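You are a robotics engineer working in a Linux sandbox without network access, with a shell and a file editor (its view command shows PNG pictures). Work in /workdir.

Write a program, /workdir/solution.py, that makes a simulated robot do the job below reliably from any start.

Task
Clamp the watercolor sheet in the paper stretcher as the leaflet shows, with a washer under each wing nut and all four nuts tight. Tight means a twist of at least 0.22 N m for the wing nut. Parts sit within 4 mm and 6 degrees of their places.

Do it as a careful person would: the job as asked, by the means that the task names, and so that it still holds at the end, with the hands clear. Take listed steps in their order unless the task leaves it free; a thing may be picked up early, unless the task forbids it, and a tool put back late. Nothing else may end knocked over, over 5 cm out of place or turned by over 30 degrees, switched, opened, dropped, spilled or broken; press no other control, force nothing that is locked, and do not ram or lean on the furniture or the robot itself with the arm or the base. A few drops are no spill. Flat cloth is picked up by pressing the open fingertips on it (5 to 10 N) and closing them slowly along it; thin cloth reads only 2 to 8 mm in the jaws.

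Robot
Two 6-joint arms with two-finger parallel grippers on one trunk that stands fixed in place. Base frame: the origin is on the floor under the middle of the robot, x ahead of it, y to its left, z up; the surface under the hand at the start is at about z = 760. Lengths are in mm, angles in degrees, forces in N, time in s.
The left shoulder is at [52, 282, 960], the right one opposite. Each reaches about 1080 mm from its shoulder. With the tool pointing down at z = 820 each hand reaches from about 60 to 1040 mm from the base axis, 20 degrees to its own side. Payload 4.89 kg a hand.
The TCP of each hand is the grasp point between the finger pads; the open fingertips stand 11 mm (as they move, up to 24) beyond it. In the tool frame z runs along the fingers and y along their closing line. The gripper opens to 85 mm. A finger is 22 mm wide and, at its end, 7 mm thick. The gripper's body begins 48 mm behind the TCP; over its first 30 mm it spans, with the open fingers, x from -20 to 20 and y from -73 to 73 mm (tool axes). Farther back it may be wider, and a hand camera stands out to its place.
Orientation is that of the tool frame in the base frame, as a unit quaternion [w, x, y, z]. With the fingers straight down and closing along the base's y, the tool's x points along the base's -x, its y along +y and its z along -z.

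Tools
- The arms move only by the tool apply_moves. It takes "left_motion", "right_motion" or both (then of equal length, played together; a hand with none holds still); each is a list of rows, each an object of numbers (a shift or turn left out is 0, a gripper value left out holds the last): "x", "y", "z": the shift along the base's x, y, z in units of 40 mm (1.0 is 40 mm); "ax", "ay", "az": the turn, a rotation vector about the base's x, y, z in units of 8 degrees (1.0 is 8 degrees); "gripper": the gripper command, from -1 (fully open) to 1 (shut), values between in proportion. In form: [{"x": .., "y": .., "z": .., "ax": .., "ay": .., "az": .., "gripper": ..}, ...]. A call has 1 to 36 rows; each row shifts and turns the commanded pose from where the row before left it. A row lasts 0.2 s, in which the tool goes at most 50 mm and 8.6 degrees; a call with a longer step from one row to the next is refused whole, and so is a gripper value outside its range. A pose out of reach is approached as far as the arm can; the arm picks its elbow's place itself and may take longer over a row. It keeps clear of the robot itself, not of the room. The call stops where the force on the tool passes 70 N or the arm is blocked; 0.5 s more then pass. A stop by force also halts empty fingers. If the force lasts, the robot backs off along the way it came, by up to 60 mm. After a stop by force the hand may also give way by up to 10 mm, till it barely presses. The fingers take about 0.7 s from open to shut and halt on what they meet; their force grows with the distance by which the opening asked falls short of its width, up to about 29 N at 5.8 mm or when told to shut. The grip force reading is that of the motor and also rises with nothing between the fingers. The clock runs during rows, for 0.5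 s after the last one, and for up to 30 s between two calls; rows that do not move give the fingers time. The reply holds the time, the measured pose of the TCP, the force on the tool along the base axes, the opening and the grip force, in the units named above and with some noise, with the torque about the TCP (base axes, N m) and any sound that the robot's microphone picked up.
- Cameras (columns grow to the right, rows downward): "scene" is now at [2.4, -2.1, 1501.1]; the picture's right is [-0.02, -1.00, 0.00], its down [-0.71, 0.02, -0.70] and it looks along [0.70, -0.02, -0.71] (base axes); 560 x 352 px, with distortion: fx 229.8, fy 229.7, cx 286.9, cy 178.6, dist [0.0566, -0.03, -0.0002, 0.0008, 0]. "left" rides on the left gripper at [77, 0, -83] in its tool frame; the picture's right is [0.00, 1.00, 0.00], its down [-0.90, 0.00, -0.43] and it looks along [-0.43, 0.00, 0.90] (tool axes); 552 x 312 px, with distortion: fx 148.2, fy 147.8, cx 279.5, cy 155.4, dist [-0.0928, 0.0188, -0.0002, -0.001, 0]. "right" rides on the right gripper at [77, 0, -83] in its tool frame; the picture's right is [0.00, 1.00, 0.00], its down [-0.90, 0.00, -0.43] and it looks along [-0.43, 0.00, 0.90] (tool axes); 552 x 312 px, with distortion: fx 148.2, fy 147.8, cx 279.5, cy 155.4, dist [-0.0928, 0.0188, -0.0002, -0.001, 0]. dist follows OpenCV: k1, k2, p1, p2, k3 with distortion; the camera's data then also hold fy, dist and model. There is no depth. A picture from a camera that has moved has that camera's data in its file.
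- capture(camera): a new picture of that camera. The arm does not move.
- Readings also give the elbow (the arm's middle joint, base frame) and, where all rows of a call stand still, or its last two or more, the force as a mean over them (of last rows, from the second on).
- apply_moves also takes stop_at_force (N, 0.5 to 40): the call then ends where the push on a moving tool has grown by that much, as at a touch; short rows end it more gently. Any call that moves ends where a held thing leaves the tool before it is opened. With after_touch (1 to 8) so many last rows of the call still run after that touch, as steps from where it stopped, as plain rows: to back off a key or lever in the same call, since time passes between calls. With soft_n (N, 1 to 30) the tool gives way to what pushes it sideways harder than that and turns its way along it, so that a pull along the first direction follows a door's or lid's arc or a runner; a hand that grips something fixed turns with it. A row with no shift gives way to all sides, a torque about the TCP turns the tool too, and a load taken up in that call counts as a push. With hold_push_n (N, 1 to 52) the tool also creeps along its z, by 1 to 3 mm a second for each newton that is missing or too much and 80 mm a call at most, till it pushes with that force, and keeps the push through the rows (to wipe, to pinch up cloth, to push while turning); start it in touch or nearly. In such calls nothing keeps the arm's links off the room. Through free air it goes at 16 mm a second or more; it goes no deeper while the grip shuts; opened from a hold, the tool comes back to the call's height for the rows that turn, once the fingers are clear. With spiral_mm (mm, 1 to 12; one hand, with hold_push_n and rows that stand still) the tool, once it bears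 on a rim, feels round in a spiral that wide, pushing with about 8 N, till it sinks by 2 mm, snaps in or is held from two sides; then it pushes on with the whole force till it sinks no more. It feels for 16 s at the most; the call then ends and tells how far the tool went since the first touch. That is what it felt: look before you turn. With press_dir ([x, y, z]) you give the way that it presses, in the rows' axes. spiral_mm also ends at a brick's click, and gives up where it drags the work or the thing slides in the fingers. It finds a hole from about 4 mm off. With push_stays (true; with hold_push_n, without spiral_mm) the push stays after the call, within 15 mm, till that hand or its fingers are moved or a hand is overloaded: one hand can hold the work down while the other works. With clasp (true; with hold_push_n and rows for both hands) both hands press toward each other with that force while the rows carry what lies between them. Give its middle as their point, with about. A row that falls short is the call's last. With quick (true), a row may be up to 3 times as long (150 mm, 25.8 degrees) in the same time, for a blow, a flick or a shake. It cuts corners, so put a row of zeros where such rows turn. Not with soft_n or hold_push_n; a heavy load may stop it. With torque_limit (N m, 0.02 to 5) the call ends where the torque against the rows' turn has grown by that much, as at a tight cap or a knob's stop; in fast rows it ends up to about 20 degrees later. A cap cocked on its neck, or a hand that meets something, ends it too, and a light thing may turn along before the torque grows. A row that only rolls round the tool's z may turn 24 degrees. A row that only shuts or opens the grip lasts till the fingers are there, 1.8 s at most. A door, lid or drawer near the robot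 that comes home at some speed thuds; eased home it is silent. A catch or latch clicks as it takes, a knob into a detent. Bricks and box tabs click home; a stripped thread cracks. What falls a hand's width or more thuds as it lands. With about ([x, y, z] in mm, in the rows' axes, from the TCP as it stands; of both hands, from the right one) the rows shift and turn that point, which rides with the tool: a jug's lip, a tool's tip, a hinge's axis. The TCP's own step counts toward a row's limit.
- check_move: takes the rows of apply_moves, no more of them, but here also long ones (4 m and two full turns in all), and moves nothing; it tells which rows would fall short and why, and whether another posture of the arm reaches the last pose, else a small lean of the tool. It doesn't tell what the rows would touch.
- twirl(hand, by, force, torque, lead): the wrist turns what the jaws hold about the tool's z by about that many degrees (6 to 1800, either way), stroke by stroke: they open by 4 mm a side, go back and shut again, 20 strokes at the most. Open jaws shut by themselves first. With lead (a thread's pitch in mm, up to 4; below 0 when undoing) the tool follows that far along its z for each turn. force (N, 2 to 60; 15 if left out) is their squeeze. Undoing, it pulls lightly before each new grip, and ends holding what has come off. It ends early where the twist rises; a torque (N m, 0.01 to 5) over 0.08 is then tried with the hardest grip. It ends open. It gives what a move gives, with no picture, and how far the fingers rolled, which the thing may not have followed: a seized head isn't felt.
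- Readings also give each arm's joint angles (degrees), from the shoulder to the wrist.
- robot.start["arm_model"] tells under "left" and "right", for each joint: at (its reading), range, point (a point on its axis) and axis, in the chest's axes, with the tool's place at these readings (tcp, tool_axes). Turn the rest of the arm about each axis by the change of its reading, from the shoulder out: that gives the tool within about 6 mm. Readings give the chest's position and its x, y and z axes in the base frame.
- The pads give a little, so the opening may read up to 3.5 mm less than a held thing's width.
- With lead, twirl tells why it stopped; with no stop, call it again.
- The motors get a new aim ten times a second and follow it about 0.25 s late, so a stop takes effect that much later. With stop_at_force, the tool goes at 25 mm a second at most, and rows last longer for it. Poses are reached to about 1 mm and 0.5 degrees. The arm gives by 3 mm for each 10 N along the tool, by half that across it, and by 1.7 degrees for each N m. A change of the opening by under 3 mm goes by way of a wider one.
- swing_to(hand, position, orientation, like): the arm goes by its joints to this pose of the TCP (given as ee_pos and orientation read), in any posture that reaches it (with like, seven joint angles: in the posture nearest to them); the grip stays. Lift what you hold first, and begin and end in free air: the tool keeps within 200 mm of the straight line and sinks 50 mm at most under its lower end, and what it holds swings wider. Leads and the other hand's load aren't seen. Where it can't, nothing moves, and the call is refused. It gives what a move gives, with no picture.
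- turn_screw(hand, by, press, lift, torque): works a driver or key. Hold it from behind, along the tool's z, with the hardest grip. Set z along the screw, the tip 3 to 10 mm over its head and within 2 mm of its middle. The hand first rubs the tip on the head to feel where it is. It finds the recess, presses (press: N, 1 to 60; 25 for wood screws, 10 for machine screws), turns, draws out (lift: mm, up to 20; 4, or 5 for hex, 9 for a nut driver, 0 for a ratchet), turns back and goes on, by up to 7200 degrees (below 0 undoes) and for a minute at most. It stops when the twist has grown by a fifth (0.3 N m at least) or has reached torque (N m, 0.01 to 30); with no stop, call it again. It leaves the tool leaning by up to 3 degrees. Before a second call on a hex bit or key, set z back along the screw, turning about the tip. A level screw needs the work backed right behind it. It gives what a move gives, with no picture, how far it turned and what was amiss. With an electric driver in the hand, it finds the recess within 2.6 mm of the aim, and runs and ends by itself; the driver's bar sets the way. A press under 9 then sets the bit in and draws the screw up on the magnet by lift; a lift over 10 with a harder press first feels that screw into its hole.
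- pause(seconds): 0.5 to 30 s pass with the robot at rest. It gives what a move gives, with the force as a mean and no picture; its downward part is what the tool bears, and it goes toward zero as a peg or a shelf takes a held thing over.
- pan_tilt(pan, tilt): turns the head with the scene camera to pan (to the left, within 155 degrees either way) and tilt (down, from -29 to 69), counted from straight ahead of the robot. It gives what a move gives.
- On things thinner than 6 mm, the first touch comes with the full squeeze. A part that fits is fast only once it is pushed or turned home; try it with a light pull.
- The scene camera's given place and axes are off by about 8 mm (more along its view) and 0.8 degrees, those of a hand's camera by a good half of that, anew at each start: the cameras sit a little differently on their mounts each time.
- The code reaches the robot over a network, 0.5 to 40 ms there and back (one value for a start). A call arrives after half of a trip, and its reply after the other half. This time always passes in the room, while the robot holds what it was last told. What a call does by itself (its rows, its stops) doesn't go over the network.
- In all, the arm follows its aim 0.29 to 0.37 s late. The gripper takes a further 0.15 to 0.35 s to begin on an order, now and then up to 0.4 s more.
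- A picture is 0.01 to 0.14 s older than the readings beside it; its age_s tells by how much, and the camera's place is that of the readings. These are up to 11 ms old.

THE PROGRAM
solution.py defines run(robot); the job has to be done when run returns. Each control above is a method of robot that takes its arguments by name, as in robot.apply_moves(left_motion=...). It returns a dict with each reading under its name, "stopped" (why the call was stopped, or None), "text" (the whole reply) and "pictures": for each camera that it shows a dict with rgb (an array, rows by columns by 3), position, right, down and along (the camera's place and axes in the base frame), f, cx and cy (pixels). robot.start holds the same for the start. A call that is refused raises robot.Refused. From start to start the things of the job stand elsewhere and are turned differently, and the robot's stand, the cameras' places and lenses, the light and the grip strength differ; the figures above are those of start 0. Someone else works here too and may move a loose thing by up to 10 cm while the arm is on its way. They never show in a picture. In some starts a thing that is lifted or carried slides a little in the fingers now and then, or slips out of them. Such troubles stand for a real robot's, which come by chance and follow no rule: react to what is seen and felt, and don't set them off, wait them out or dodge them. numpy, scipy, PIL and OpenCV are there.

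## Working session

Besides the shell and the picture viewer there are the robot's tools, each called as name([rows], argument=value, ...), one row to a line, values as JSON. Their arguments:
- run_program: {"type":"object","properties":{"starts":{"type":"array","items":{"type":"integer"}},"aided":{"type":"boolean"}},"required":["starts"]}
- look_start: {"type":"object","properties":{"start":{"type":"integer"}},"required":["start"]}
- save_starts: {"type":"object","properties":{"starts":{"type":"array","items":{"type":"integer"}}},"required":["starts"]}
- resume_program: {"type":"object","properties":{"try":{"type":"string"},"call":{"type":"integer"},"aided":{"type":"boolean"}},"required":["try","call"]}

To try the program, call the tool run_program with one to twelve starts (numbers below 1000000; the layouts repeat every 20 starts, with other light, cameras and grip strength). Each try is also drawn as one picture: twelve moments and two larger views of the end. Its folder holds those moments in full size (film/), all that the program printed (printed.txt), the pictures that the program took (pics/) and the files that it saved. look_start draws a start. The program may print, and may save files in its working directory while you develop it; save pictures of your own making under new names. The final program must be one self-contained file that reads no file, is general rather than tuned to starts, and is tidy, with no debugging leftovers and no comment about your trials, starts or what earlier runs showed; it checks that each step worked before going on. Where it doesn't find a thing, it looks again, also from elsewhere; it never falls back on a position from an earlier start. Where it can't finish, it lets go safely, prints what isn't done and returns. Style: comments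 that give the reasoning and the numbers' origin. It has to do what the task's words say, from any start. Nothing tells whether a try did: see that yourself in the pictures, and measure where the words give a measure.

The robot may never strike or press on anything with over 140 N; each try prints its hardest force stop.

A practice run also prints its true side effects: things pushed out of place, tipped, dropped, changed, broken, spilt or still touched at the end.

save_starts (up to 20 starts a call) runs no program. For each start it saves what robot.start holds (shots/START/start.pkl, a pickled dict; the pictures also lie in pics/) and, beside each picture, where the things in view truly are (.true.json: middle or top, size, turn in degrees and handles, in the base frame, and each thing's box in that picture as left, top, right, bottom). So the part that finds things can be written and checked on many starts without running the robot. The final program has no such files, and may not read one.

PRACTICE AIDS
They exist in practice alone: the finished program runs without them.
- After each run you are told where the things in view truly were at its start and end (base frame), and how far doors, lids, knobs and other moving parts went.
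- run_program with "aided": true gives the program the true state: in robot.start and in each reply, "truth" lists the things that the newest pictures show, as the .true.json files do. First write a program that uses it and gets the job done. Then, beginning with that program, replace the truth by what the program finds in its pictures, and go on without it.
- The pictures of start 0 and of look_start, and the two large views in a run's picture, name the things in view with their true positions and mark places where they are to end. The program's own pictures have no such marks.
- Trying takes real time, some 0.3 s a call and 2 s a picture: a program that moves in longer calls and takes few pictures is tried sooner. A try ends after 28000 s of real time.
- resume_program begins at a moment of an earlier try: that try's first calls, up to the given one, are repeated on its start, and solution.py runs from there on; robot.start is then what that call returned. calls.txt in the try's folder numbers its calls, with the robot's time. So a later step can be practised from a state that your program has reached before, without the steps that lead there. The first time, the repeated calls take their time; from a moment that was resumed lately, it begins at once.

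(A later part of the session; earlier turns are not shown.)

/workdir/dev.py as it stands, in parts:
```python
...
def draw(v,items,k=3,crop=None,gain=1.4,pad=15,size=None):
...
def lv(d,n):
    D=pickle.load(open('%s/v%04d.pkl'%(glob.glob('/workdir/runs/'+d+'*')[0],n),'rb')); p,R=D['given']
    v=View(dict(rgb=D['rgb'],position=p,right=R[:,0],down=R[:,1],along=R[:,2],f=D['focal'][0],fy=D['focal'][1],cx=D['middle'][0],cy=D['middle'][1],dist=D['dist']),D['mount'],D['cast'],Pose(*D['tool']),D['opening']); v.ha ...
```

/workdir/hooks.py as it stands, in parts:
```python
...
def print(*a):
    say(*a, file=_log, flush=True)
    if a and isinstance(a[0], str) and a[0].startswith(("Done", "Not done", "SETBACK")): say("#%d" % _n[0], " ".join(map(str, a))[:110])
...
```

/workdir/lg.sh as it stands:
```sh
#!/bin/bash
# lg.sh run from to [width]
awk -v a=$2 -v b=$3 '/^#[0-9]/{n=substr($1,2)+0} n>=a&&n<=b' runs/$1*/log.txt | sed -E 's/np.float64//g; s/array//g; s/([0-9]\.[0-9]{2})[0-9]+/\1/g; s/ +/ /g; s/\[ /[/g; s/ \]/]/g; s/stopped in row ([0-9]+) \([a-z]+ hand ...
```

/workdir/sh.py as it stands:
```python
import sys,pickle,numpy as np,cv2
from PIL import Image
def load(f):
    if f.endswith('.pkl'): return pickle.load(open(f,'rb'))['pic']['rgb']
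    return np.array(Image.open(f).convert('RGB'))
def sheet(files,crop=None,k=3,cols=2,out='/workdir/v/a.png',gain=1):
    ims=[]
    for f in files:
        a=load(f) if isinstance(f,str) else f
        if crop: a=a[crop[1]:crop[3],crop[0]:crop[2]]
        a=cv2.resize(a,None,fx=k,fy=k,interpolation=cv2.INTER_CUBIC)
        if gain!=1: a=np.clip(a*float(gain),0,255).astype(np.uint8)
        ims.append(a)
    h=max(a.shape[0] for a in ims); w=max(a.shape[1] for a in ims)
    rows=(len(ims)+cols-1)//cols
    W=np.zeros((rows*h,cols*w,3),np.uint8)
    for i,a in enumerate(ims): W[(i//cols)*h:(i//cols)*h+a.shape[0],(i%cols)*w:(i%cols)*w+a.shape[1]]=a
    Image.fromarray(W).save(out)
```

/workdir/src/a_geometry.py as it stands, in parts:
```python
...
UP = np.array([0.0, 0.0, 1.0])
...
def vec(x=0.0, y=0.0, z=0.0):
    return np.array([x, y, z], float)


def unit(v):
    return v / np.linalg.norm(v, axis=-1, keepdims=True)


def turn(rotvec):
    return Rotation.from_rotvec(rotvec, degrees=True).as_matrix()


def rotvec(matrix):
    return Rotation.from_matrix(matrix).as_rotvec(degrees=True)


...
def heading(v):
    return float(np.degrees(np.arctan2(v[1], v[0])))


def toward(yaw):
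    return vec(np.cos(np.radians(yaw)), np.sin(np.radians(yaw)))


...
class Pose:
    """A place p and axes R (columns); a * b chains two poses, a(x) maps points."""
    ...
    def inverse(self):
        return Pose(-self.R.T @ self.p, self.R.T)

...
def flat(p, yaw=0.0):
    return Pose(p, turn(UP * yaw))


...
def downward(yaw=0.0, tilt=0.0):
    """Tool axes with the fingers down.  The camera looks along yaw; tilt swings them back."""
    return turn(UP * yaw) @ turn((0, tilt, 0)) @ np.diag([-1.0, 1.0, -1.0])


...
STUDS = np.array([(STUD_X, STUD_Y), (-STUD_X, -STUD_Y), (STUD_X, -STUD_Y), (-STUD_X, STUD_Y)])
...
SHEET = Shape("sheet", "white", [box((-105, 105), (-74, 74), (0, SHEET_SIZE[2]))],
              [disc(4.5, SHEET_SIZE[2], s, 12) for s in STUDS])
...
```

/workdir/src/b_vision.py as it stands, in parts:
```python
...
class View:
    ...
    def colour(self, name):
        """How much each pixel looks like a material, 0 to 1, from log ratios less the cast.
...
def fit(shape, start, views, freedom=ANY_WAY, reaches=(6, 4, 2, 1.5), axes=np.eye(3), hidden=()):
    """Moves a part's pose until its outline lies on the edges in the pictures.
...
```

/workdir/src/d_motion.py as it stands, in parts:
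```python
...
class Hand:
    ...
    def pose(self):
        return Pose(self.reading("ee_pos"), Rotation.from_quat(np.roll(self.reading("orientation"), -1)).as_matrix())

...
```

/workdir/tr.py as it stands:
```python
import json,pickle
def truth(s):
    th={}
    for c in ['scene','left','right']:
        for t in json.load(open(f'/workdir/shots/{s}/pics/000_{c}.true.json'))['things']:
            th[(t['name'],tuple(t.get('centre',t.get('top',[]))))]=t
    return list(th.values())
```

View /workdir/v/a.png

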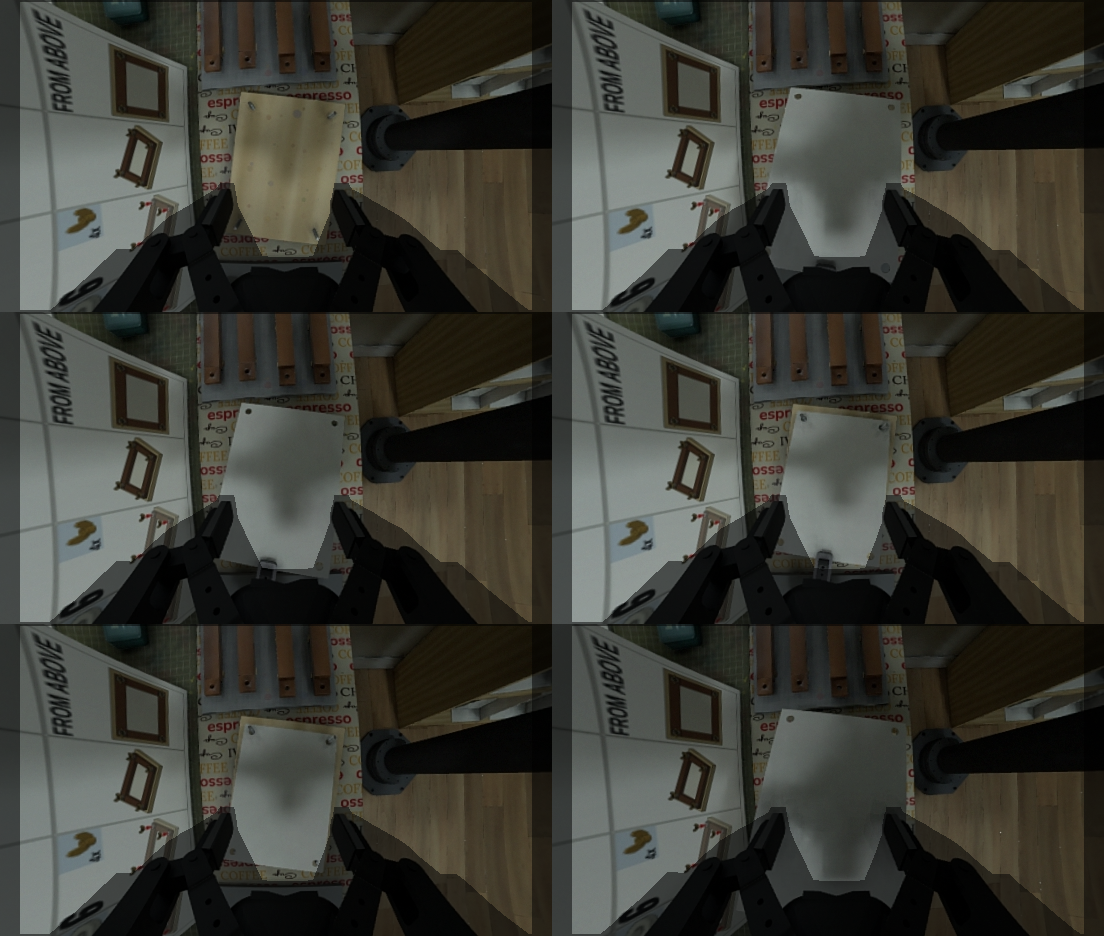

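```bash
cd /workdir && cat > t19.py <<'E'
exec(open('dev.py').read())
import tr
def spare(side,pose):
    z=pose.R[:,2]; w=pose.p-242*z-vec(60,420*side,960)
    th=heading(w)+side*np.degrees(np.arcsin(134/np.hypot(*w[:2])))
    a=toward(th+90); inward=unit(np.cross(a,z))
    w1=w+100*inward; w1-=a*(w1@a)
    return 817-np.linalg.norm(w1)
print(spare(-1,Pose((713.9,97.5,902.7),Rotation.from_quat([-0.644,0.737,-0.145,-0.143]).as_matrix())), spare(-1,Pose((575.4,-144,1005.9),downward())))
for s in range(20):
    st=pickle.load(open(f'shots/{s}/start.pkl','rb')); T=tr.truth(s)
    b=[t for t in T if t['name']=='paper stretcher'][0]; B=flat((*b['centre'][:2],760),b['yaw'])
    sp=lambda side,p:int(spare(side,Pose((*p[:2],868),downward())))
    print(s,st['arm_model']['left']['point'][0],'bars R',min(sp(-1,B((x,y,0))) for x,y in((92,0),(-92,0),(0,61),(0,-61))),'studs R',sorted(sp(-1,B((*q,0))) for q in STUDS)[:2],'L',sorted(sp(1,B((*q,0))) for q in STUDS)[:2],
      'pickR',min(sp(-1,t['centre']) for t in T if 'bar' in t['name'] and 'board' not in t['name'] or t['name']=='wing nut'),'base R/L',sp(-1,B.p),sp(1,B.p))
E
python3 t19.py
```

```text
0.00724827244403059 266.61225356080877
0 [60.0, 420.0, 0.0] bars R 20 studs R [-18, 56] L [93, 143] pickR 121 base R/L 90 181
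1 [60.0, 420.0, 0.0] bars R 19 studs R [-28, 65] L [26, 106] pickR 137 base R/L 73 124
2 [60.0, 420.0, 0.0] bars R 17 studs R [-25, 59] L [108, 178] pickR 182 base R/L 80 203
3 [60.0, 420.0, 0.0] bars R 69 studs R [24, 113] L [82, 166] pickR 182 base R/L 128 181
4 [60.0, 420.0, 0.0] bars R 105 studs R [61, 147] L [123, 211] pickR 233 base R/L 167 224
5 [60.0, 420.0, 0.0] bars R 35 studs R [-8, 78] L [94, 169] pickR 168 base R/L 96 190
6 [60.0, 420.0, 0.0] bars R 67 studs R [27, 100] L [81, 164] pickR 134 base R/L 123 187
7 [60.0, 420.0, 0.0] bars R 225 studs R [178, 262] L [51, 131] pickR 303 base R/L 278 158
8 [60.0, 420.0, 0.0] bars R 131 studs R [86, 166] L [42, 127] pickR 200 base R/L 184 147
9 [60.0, 420.0, 0.0] bars R 163 studs R [115, 208] L [81, 168] pickR 236 base R/L 217 186
10 [60.0, 420.0, 0.0] bars R 106 studs R [69, 140] L [143, 203] pickR 214 base R/L 178 252
11 [60.0, 420.0, 0.0] bars R 159 studs R [112, 204] L [80, 168] pickR 223 base R/L 214 184
12 [60.0, 420.0, 0.0] bars R 19 studs R [-28, 65] L [26, 106] pickR 134 base R/L 73 124
13 [60.0, 420.0, 0.0] bars R 48 studs R [3, 84] L [12, 105] pickR 144 base R/L 101 115
14 [60.0, 420.0, 0.0] bars R 4 studs R [-42, 49] L [45, 120] pickR 121 base R/L 61 142
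15 [60.0, 420.0, 0.0] bars R 165 studs R [124, 203] L [173, 232] pickR 275 base R/L 230 282
16 [60.0, 420.0, 0.0] bars R 97 studs R [49, 137] L [59, 150] pickR 193 base R/L 149 162
17 [60.0, 420.0, 0.0] bars R 62 studs R [15, 107] L [74, 161] pickR 182 base R/L 119 174
18 [60.0, 420.0, 0.0] bars R 64 studs R [22, 104] L [28, 90] pickR 144 base R/L 128 120
19 [60.0, 420.0, 0.0] bars R 163 studs R [115, 203] L [45, 132] pickR 229 base R/L 215 150
```

```bash
cd /workdir && cat > t18.py <<'E'
exec(open('dev.py').read())
ims=[]; base=flat((710.65,86.25,760),-100.04)
def tool(p,yaw,ln): return Pose(p,turn(UP*(yaw-90))@turn((0,90-ln,0))@np.array([[0,0,1],[-1,0,0],[0,-1,0]],float))
held=Pose((0,0,24.2-14+105-.3),np.array([[0,0,1],[-1,0,0],[0,-1,0]],float).T)
for n,t in ((31,tool((728.9,191,882.4),-10.3,74.4)),(33,tool((737.7,193.6,852.2),-11.7,78.8)),(37,tool((733.1,196.1,831.4),-10.6,77.6))):
    v=lv('011_start60',n); st=t*held
    p=fit(SHEET,st,[v],(6,6,1.5,.5,.7,4),(8,6,4,2,1.5))
    print(base.inverse()(st.p),rotvec(base.R.T@st.R),'->',base.inverse()(p.p),rotvec(base.R.T@p.R),p.quality,p.holes)
    ims.append(draw(v,[(SHEET,p)],k=2,crop=(180,70,380,290),gain=2))
    ims.append(np.repeat(np.uint8(cv2.resize(v.colour('white'),None,fx=2,fy=2)*255)[140:580,360:760,None],3,2))
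sheet(ims[::2]+ims[1::2],k=1,cols=3)
E
python3 t18.py; ./lg.sh 011_start69 0 400 | grep -v "^#" | grep -v "base fits\|holes\|^ \[" | head -60
```

```text
[ 4.34 -0.79 91.5 ] [ 0.04 15.6  -0.26] -> [ 6.05  0.37 90.04] [-0.03 15.86 -0.05] 0.6723496877368825 0.7438313348882156
[ 2.24  4.66 69.88] [ 0.16 11.2  -1.65] -> [ 4.2   3.51 68.44] [-0.23 11.59 -1.37] 0.6731010057350933 0.7659615204334337
[ 0.13  1.86 46.73] [ 0.06 12.4  -0.56] -> [ 2.71  2.48 45.67] [-0.53 12.43 -0.8 ] 0.6597120709533252 0.48408000052667954
left [4.39 -0.01 -2.63 0.16 0.56 -0.11] 0.13
right [-0.16 -0.16 -1.43 0.01 0.04 0.37] 0.19
base [631.82 -24.1 760.] 91.15 {'sheet': [([662., 249., 778.])], 'short bar': [([506., -272., 776.]), ([693., -197., 771.])], 'long bar': [([659., -333., 782.]), ([735., 
== the sheet
locate sheet [661.83 248.8 777.6] -> (([663.73, 250.03, 784.53]), 89.9, 0.3)
edge [663.85 348.03 785.06] -90.06
take sheet [-0.11 0.17 0.22] 0.72
 sheet 0.65 0.79 [4.53 0.86 87.27] [-0.25 16.14 -0.45]
 sheet 0.75 0.94 [3.7 0.45 80.62] [-0.31 16.05 0.11]
 sheet 0.72 0.67 [4.63 0.29 48.58] [0.35 15.63 0.36]
 sheet 0.83 0.77 [-0.97 0.02 19.99] [-0.07 -0.14 0.14]
== a short bar
 bar 0.8 0.9 0.52 [4.07 -6.11 -0.02]
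locate short bar [506.32 -271.75 776.45] -> (([506.48, -272.14, 776.7]), -72.3, 7.3)
take short bar [0.3 -0.63 -0.45] 0.83
 held 0.78 [-2.13 1.43 0.52] [-0.03 -0.39 0.42]
 hover base 0.72 [0.73 -0.69] -0.19
DEPTH short bar 2.06 off [-0.57 0.48] stop True
 held 0.79 [-0.22 0.09 0.47] [-0.06 0.26 0.04]
 hover base 0.71 [0.43 -0.33] -0.02
DEPTH short bar 5.52 off [0.49 -0.02] stop False
SEATED -0.22
CHECK short bar 0.67 [0.46 -1.02 -0.07] [-0. -0.03 0.36] 0.42
== a short bar
 bar 0.38 0.04 0.27 [5.62 2.89 -2.09]
locate short bar [692.87 -197.09 771.01] -> None
 bar 0.67 0.68 0.54 [-23.78 0.83 -7.39]
locate short bar [674.66 -184.79 790.9] -> (([678.07, -196.78, 771.41]), 1.6, 23.8)
take short bar [-0.35 -0. -0.21] 0.69
 held 0.71 [-0.25 1.19 0.23] [0. -0.49 0.57]
 hover base 0.69 [0.96 -0.22] -0.11
DEPTH short bar 6.39 off [-0.08 0.41] stop False
SEATED 1.51
CHECK short bar 0.82 [-0.12 -1.27 -2.46] [-0.01 -0.44 -0.08] 0.81
== a long bar
 bar 0.84 0.59 0.81 [5.08 -0.12 0.35]
locate long bar [659.15 -333.44 782.24] -> (([658.17, -333.39, 783.01]), 90.0, 0.0)
take long bar [-0.12 -0.27 -0.29] 0.77
 held 0.76 [0.45 -0.31 0.56] [0.01 -0.3 -0.07]
 hover base 0.85 [0.81 0.7] 0.0
DEPTH long bar 2.36 off [0.44 -0.41] stop True
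 held 0.75 [-0.11 -0.01 0.18] [-0. 0.21 0.14]
 hover base 0.77 [0.78 0.34] -0.04
DEPTH long bar 5.23 off [-0.73 -0.08] stop False
SEATED 7.27
CHECK long bar 0.74 [-3.54 0.8 4.] [3.43 -0.08 1.16] 0.72
SETBACK the long bar is not in its place
 bar 0.71 0.07 0.5 [5.2 -2.69 1.14]
locate long bar [569.81 -30.87 791.8] -> None
 bar 0.84 0.78 0.83 [-1.03 -0.08 0.2]
locate long bar [735.44 -434.86 774.29] -> (([734.59, -434.39, 774.86]), 70.2, 0.0)
take long bar [-0.25 -0.47 -0.27] 0.85
SETBACK the fingers do not get down beside the long bar
 bar 0.84 0.72 0.84 [-0.67 0.08 -0.06]
locate long bar [734.59 -434.39 774.86] -> (([734.53, -434.54, 774.77]), 70.2, 0.0)
take long bar [0.02 0.13 -0.06] 0.8
 held 0.72 [-0.07 -0.28 0.08] [-0. -1.3 -0.19]
 hover base 0.75 [0.33 -1.98] 0.13
DEPTH long bar 4.77 off [-0.58 0.48] stop True
SEATED 13.73
```

```bash
cd /workdir && ./lg.sh 011_start70 0 475 | grep -v "^#" | grep -v "base fits\|holes\|^ \[" | cut -c1-130 | sed -n '20,200p' | grep -v "^take\|^ washer"; ./lg.sh 011_start70 164 170;  ./lg.sh 011_start70 452 473
```

```text
 held 0.74 [0.07 0.83 0.44] [-0. -4.9 -0.05]
 hover base 0.82 [-0.34 -0.39] 0.07
DEPTH short bar 5.4 off [-0.04 -0.24] stop False
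SEATED 2.6
CHECK short bar 0.82 [-1.14 0.06 -1.28] [-0.4 0.01 0.17] 0.72
== a short bar
 bar 0.88 0.73 0.88 [-3.98 0.39 0.31]
locate short bar [590.02 -138.12 781.67] -> (([590.41, -138.97, 782.42]), -87.3, 0.0)
 held 0.78 [-0.18 0.78 0.53] [-0.01 -0.03 0.11]
 hover base 0.88 [-0.08 -0.29] -0.01
DEPTH short bar 5.91 off [0.46 0.39] stop False
SEATED 0.09
CHECK short bar 0.84 [-0.59 -1.26 -2.73] [-0.14 0. -0.46] 0.8
== a long bar
 bar 0.85 0.34 0.5 [4.16 3.49 0.]
locate long bar [648.72 -205.99 779.61] -> (([646.89, -205.45, 781.69]), 87.3, 5.4)
SETBACK the long bar has been moved
 bar 0.37 0.08 0.64 [-5.22 4.95 -5.31]
locate long bar [646.89 -205.45 781.69] -> None
 bar 0.85 0.61 0.85 [-1.22 0.1 0.15]
locate long bar [711.16 -173.16 783.06] -> (([711.89, -173.7 , 782.42]), -87.4, 0.0)
SETBACK the right hand was stopped: STOP3 held thing left the tool; the commanded pose is now the measured one
 bar 0.31 0.04 0.23 [75.73 -10.25 -4.69]
locate long bar [654.6 -140.44 847.16] -> None
 bar 0.88 0.39 0.86 [-4.84 0.08 -0.47]
locate long bar [664.83 -172.02 780.19] -> (([663.97, -174.5 , 782.76]), -87.8, 0.0)
 held 0.81 [0.35 -0.43 0.5] [-0.01 0.96 0.16]
 hover base 0.88 [0.57 -0.23] 0.13
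DEPTH long bar 6.42 off [-0.08 0.49] stop False
SEATED 1.68
CHECK long bar 0.75 [-0.24 1.11 -0.9] [-0.01 -0.3 -0.17] 0.62
== a long bar
 bar 0.92 0.68 0.91 [-2.54 0.07 -0.6]
locate long bar [625.12 -239.15 778.58] -> (([626.46, -239.8 , 774.46]), -89.8, 0.0)
SETBACK the fingers do not get down beside the long bar
 bar 0.92 0.84 0.91 [-0.97 -0.09 -0.07]
locate long bar [626.46 -239.8 774.46] -> (([626.54, -239.54, 774.39]), -89.8, 0.0)
 held 0.66 [2.84 -0.9 -0.16] [0. -0.03 -0.01]
 hover base 0.75 [-0.09 0.12] 0.07
DEPTH long bar 1.14 off [-0.15 -0.43] stop True
 held 0.64 [-0.41 -0.01 -0.41] [-0. -0.98 0.02]
 hover base 0.76 [-0.34 -0.01] -0.01
DEPTH long bar 6.03 off [-0.31 -0.27] stop False
SEATED 5.77
CHECK long bar 0.67 [1.13 -0.14 1.38] [0.02 0.78 0.48] 0.53
== a washer
locate washer [552.73 305.83 775.] -> (([552.79, 306.17, 775.]), 0.0, 0.0)
 hover base 0.69 [-0.03 0.96] 0.08
DEPTH washer 7.5 off [-0.27 -0.25] stop False
SEATED 0.7
CHECK washer 0.84 [0.84 -0.21 0.] [0. 0. 0.] 0.53
== a washer
locate washer [553.06 365.89 775.] -> (([553.32, 366.37, 775.]), 0.0, 0.0)
 hover base 0.74 [1.42 -0.82] -0.63
DEPTH washer 5.7 off [-0.55 -0.35] stop False
SEATED 0.6
CHECK washer 0.76 [-1.17 -0.16 0.] [0. 0. 0.] 0.62
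== a washer
locate washer [553.53 426.05 775.] -> (([553.73, 427.06, 775.]), 0.0, 0.0)
 hover base 0.51 [-0. 0.02] -0.23
DEPTH washer 0.9 off [0.26 0.24] stop True
 hover base 0.42 [-0.02 -1.36] -2.2
DEPTH washer 5.4 off [0.28 -0.27] stop False
SEATED 6.3
CHECK washer 0.0 [0. 0. 0.] [0. 0. 0.] 0.0
SETBACK the washer is not in its place
locate washer [704.79 2.18 794.8] -> (([706.45, 2.78, 800.14]), 0.0, 0.0)
== a washer
locate washer [553.66 486.37 775.] -> (([554.37, 487.87, 775.]), 0.0, 0.0)
 hover base 0.72 [0.21 0.11] 0.3
DEPTH washer 0.3 off [0.14 -0.4] stop True
 hover base 0.71 [0.55 -0.48] -0.06
DEPTH washer 5.7 off [0.07 -0.1] stop False
SEATED 0.8
CHECK washer 0.98 [-0.51 -0.49 0.] [0. 0. 0.] 0.32
== a wing nut
 nut (([524.98, -311.16, 767.35]), 0.7, 0.80)
locate wing nut [525.11 -312.35 771.] -> (([524.81, -311.07, 768.]), 46.9, 0.0)
 hover base 0.7 [-0.58 0.34] 0.57
DEPTH wing nut 0.1 off [0.49 -0.21] stop True
 back 0.4
 fore 0.4 None
PULL -0.7
 hover base 0.82 [0.15 -0.74] 0.03
DEPTH wing nut 1.5 off [0.07 0.09] stop True
 back -1.6
 fore -0.4 None
PULL -2.8
SETBACK the fingers lost the wing nut
#164 t240 r n1 [713.4 -198.8 802.4] yaw -87.7 lean 0.3 F [0. -1.2 0.9] T [-0.02 -0.04 -0.01] w 25.9 
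#165 t241 r n3 [712.3 -199.9 826.8] yaw -87.7 lean 0.3 F [-0.2 -0.1 -0.3] T [0. 0.02 0.02] w 25.9 
#166 t242 r n1 [712.4 -200.1 868.7] yaw -87.7 lean 0.3 F [0.4 0.5 -0.4] T [-0.02 -0.01 0.02] w 25.9 
#167 t243 r n2 [662.9 -199.6 866.5] yaw -87.7 lean 0.3 F [0.6 -0.3 -0.6] T [-0.01 -0.02 -0.04] w 18.8 
#168 t244 r n12 [659.6 -165.1 867.1] yaw -78.6 lean 0.2 F [-0.2 0.2 0.5] T [0.01 -0.03 0.01] w 0.0 STOP3 held thing left the tool; the commanded pose is now the measured 
SETBACK the right hand was stopped: STOP3 held thing left the tool; the commanded pose is now the measured one
#169 t246 r n1 [659.1 -166.2 867.6] yaw -78.6 lean 0.3 F [-0.6 0.5 0.7] T [0. -0.02 0.01] w 38.8 
#170 t248 r n3 [540.7 -187.3 904.5] yaw -78.6 lean 0.0 F [-1.1 -0.5 -0.1] T [0. 0.05 -0.05] w 40.4 
#452 t612 r n9 [705.9 122.8 842.] yaw -178.3 lean 0.5 F [1.3 0.8 5.8] T [0.03 -0.05 -0.02] w 3.4 {'hold_push_n': 4} 
 back 0.4
#453 t615 r n12 [706. 122.5 842.] yaw -88.1 lean 0.3 F [-0.2 -1.4 4.4] T [-0.04 0.06 0.01] w 3.5 {'hold_push_n': 4, 'torque_limit': 0.15} 
 fore 0.4 None
#454 t616 r n2 [704.9 121.7 843.7] yaw -88.2 lean 0.2 F [0.5 -1.4 -0.2] T [0.01 0. 0.] w 3.3 
#455 t618 r n6 [704.8 121.8 843.7] yaw -88.2 lean 0.4 F [-0.2 1.4 -0.7] T [0. 0.01 0.02] w 3.3 
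PULL -0.7
#456 t619 r n3 [705.5 121.7 855.3] yaw -88.2 lean 0.4 F [-0.9 -0.7 -0.7] T [0.01 0.01 0.] w 3.3 
#457 t620 r n1 [705.7 121.8 868.4] yaw -88.2 lean 0.4 F [0.5 -1. 0.] T [0.04 0. 0.] w 3.3 
#458 t623 r n12 [679. 60.6 927.4] yaw -0.1 lean 8.1 F [-0.4 0.1 0.] T [0.01 0. 0.] w 3.3 
#459 look right
 base fits [(([612.48, 60.5]), 1.2, 0.0), (([612.52, 61.72]), 1.82, 0.66)]
#460 t625 r n2 [703.1 125.4 873.4] yaw 1.0 lean 0.3 F [0.7 0.4 -0.4] T [0.02 -0.04 -0.01] w 3.3 
#461 look right
 hover base 0.82 [0.15 -0.74] 0.03
#462 t626 r n3 [701.7 126.4 849.] yaw 1.0 lean 0.4 F [0.1 0.4 -0.1] T [0. 0.02 0.02] w 3.3 
#463 t627 r n3 [702.8 125.5 845.1] yaw 1.0 lean 0.4 F [0.6 -0.1 -0.4] T [0. -0.01 0.01] w 3.3 
#464 t629 r n8 [703.1 126.7 840.9] yaw 1.1 lean 0.2 F [-0.3 0.6 -0.1] T [0.07 0. 0.04] w 3.3 {saf4} STOP8 touch
DEPTH wing nut 1.5 off [0.07 0.09] stop True
#465 t632 r n9 [703.3 126.1 844.] yaw -178.1 lean 0.3 F [2. 0.7 4.9] T [-0.01 -0.03 -0.03] w 3.3 {'hold_push_n': 4} 
 back -1.6
#466 t637 r n12 [705.2 126.6 842.8] yaw -87.7 lean 0.5 F [6.7 3.3 4.5] T [0.01 -0.14 0.06] w 3.5 {'hold_push_n': 4, 'torque_limit': 0.15} 
 fore -0.4 None
#467 t638 r n2 [703.7 125.7 842.7] yaw -88.1 lean 0.2 F [3.5 0.3 -1.8] T [0.05 -0.09 0.06] w 3.5 
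#468 t640 r n6 [703.5 126. 842.7] yaw -88.1 lean 0.2 F [0.9 -0.2 -2.8] T [0.03 -0.04 0.06] w 3.5 
PULL -2.8
#469 t641 r n2 [703.4 125.9 842.7] yaw -88.1 lean 0.3 F [3.1 3.6 2.1] T [-0.01 -0.1 0.04] w 3.5 
#470 t646 r n11 [703.6 125.8 841.] yaw 92.3 lean 0.1 F [2. 0.4 -0.8] T [0. -0.05 0.02] w 33.4 
#471 t648 r n1 [702.3 125.6 841.1] yaw 92.3 lean 0.1 F [0.2 0.2 0.2] T [-0.03 -0.03 -0.01] w 41.9 
SETBACK the fingers lost the wing nut
#472 t649 r n4 [701.6 125.6 866.4] yaw 92.3 lean 0.1 F [-0.7 -0.2 0.] T [0. -0.03 0.01] w 41.9 
#473 t650 r n1 [702.4 125.7 868.1] yaw 92.3 lean 0.1 F [-0.3 1.2 0.5] T [0.02 0.01 0.03] w 41.9 
```

```bash
cd /workdir && ./lg.sh 011_start70 436 451;  ./lg.sh 011_start70 474 498 | grep -v look; grep -B1 "hover base" runs/011_start70/log.txt | grep look | tail -14 | tr '\n' ' '
```

```text
#436 look right
take wing nut [-0.21 -0.32 -0.04] 0.63
#437 t591 r n3 [523.8 -310.1 817.7] yaw 47.1 lean 0.4 F [0.5 -0.8 0.4] T [0.02 -0.02 0.01] w 18.2 
#438 t592 r n3 [524.8 -310.1 817.] yaw 47.1 lean 0.4 F [-0.3 -0.4 -0.5] T [0.03 -0.02 0.] w 18.2 
#439 t594 r n3 [525.6 -310.8 818.3] yaw 47.1 lean 0.4 F [0.5 0.8 0.] T [0.01 -0.03 0.] w 18.2 
#440 t595 r n3 [523.7 -311.2 818.2] yaw 47.1 lean 0.4 F [0. -1. -0.3] T [-0.05 0.04 0.03] w 18.2 
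#441 t596 r n3 [524.7 -311. 818.2] yaw 47.1 lean 0.4 F [0.6 -0.4 0.3] T [-0.03 0.02 0.01] w 18.2 
#442 t597 r n4 [525.4 -311.1 803.5] yaw 46.7 lean 0.4 F [0. -1.2 0.3] T [0.03 0. 0.02] w 18.2 {saf5} 
#443 t599 r n1 [525.4 -311.1 803.4] yaw 46.7 lean 0.4 F [-0.4 0.1 0.2] T [-0.04 0.03 0.03] w 3.4 
#444 t600 r n3 [525.9 -311.7 829.7] yaw 46.7 lean 0.4 F [0.7 -0.9 -0.5] T [0.04 0.01 0.] w 3.4 
#445 t601 r n1 [527.2 -309.9 866.4] yaw 46.7 lean 0.4 F [0.5 0.2 -0.2] T [0.03 0.01 0.01] w 3.4 
#446 t604 r n11 [701.8 120.1 872.6] yaw 0.1 lean 0.2 F [0.6 0.4 0.] T [-0.01 0.05 0.02] w 3.4 
#447 look right
 hover base 0.7 [-0.58 0.34] 0.57
#448 t605 r n3 [707.1 124.6 850.9] yaw 0.1 lean 0.4 F [0.4 -0.2 0.2] T [-0.04 -0.02 0.03] w 3.4 
#449 t606 r n3 [706.3 122.5 845.7] yaw 0.1 lean 0.4 F [-0.2 0.5 -0.6] T [-0.01 -0.02 0.03] w 3.4 
#450 t608 r n3 [706.1 122.7 845.5] yaw 0.1 lean 0.4 F [0.2 -1. -0.5] T [0.02 0.01 0.02] w 3.4 
#451 t609 r n8 [706.2 122.1 842.3] yaw 0.1 lean 0.4 F [-0.5 0.9 0.1] T [-0.03 0. 0.02] w 3.4 {saf4} STOP7 touch
DEPTH wing nut 0.1 off [0.49 -0.21] stop True
#474 t653 r n14 [766.1 -415.7 836.4] yaw -0.0 lean 0.4 F [0.2 0.8 0.] T [0. -0.01 0.] w 20.0 
#476 t654 r n1 [766.7 -415.9 867.3] yaw -0.0 lean 0.4 F [0.4 0.5 0.5] T [0. 0.06 0.] w 20.0 
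#477 t656 r n6 [767. -233.4 839.1] yaw 0.0 lean 0.3 F [0.3 0.9 -0.4] T [-0.03 0.04 0.] w 20.0 
#479 t657 r n1 [766. -233.5 867.9] yaw 0.0 lean 0.3 F [0.2 0.1 -0.4] T [0. 0.01 -0.02] w 20.0 
#480 t658 r n4 [765.8 -327.6 838.8] yaw -0.0 lean 0.2 F [0.3 0.7 -0.4] T [-0.04 0.01 -0.01] w 20.0 
 nut (([716.84, -334.05, 766.31]), 0.65, 1.61)
locate wing nut [708.74 -325.35 771.] -> (([716.35, -334.33, 768.]), 113.1, 0.0)
#482 t661 r n1 [766.2 -328. 867.5] yaw -0.0 lean 0.2 F [-0.2 0.3 0.1] T [-0.02 -0.01 -0.01] w 20.0 
#483 t664 r n9 [676.9 62. 929.5] yaw -0.1 lean 8.0 F [0.5 0. 0.1] T [-0.02 -0.01 0.] w 20.0 
 base fits [(([621.69, 40.69]), 8.4, 0.7), (([611.13, 53.7]), 0.05, 0.11)]
#485 t667 r n10 [716.1 -333.4 831.2] yaw -67.0 lean 0.2 F [-0.2 0. -0.3] T [-0.03 -0.01 0.02] w 17.8 
take wing nut [0.04 -0.15 -0.05] 0.61
#487 t668 r n3 [716.2 -334. 818.8] yaw -66.9 lean 0.2 F [0.4 -0.2 0.5] T [0.02 0. -0.01] w 17.8 
#488 t670 r n4 [715. -334.1 804.2] yaw -66.9 lean 0.2 F [0.5 0.2 -0.2] T [-0.01 0. -0.01] w 17.8 {saf5} 
#489 t671 r n1 [715.1 -334.1 804.2] yaw -66.9 lean 0.2 F [0.3 0.4 0.2] T [0.02 -0.02 0.] w 3.4 
#490 t672 r n3 [715.9 -334.1 828.6] yaw -66.9 lean 0.2 F [-0.3 -0.1 -0.7] T [-0.01 0.05 -0.01] w 3.4 
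#491 t673 r n1 [717.1 -334. 867.1] yaw -66.9 lean 0.2 F [0.2 0.5 -0.3] T [-0.05 0.01 -0.02] w 3.4 
#492 t676 r n10 [700.6 112.9 873.4] yaw -0.1 lean 0.1 F [-0.3 -0.3 0.3] T [0.02 -0.02 -0.02] w 3.2 
 hover base 0.69 [-0.39 0.6] 0.0
#494 t678 r n3 [702.8 115.1 858.1] yaw -0.1 lean 0.2 F [-2.2 -0.5 11.6] T [0. 0.19 0.02] w 3.2 
#495 t679 r n3 [704. 115.2 855.7] yaw -0.0 lean 0.4 F [-4.5 -1.1 27.] T [-0.07 0.19 0.01] w 3.3 
#496 t680 r n3 [704.2 115.1 855.5] yaw -0.0 lean 0.7 F [-5.3 -1.1 42.3] T [-0.03 0.28 -0.01] w 3.3 
#497 t681 r n3 [704.4 115. 855.5] yaw 0.1 lean 1.0 F [-6.8 -1.5 60.4] T [-0.04 0.15 -0.01] w 3.3 
#498 t682 r n3 [705.1 115.6 855.7] yaw 0.1 lean 0.6 F [-3.2 -0.1 3.4] T [0.05 0.04 0.] w 3.2 STOP3 force on the tool passed its limit at 75 N (the readings are from 
SETBACK the right hand was stopped: STOP3 force on the tool passed its limit at 75 N (the readings are from after the stop); the commanded pose is now the measured one
#289 look left #318 look left #348 look left #359 look left #401 look left #411 look left #447 look right #461 look right #493 look right #526 look right #563 look right #593 look right #627 look right #661 look right 
```

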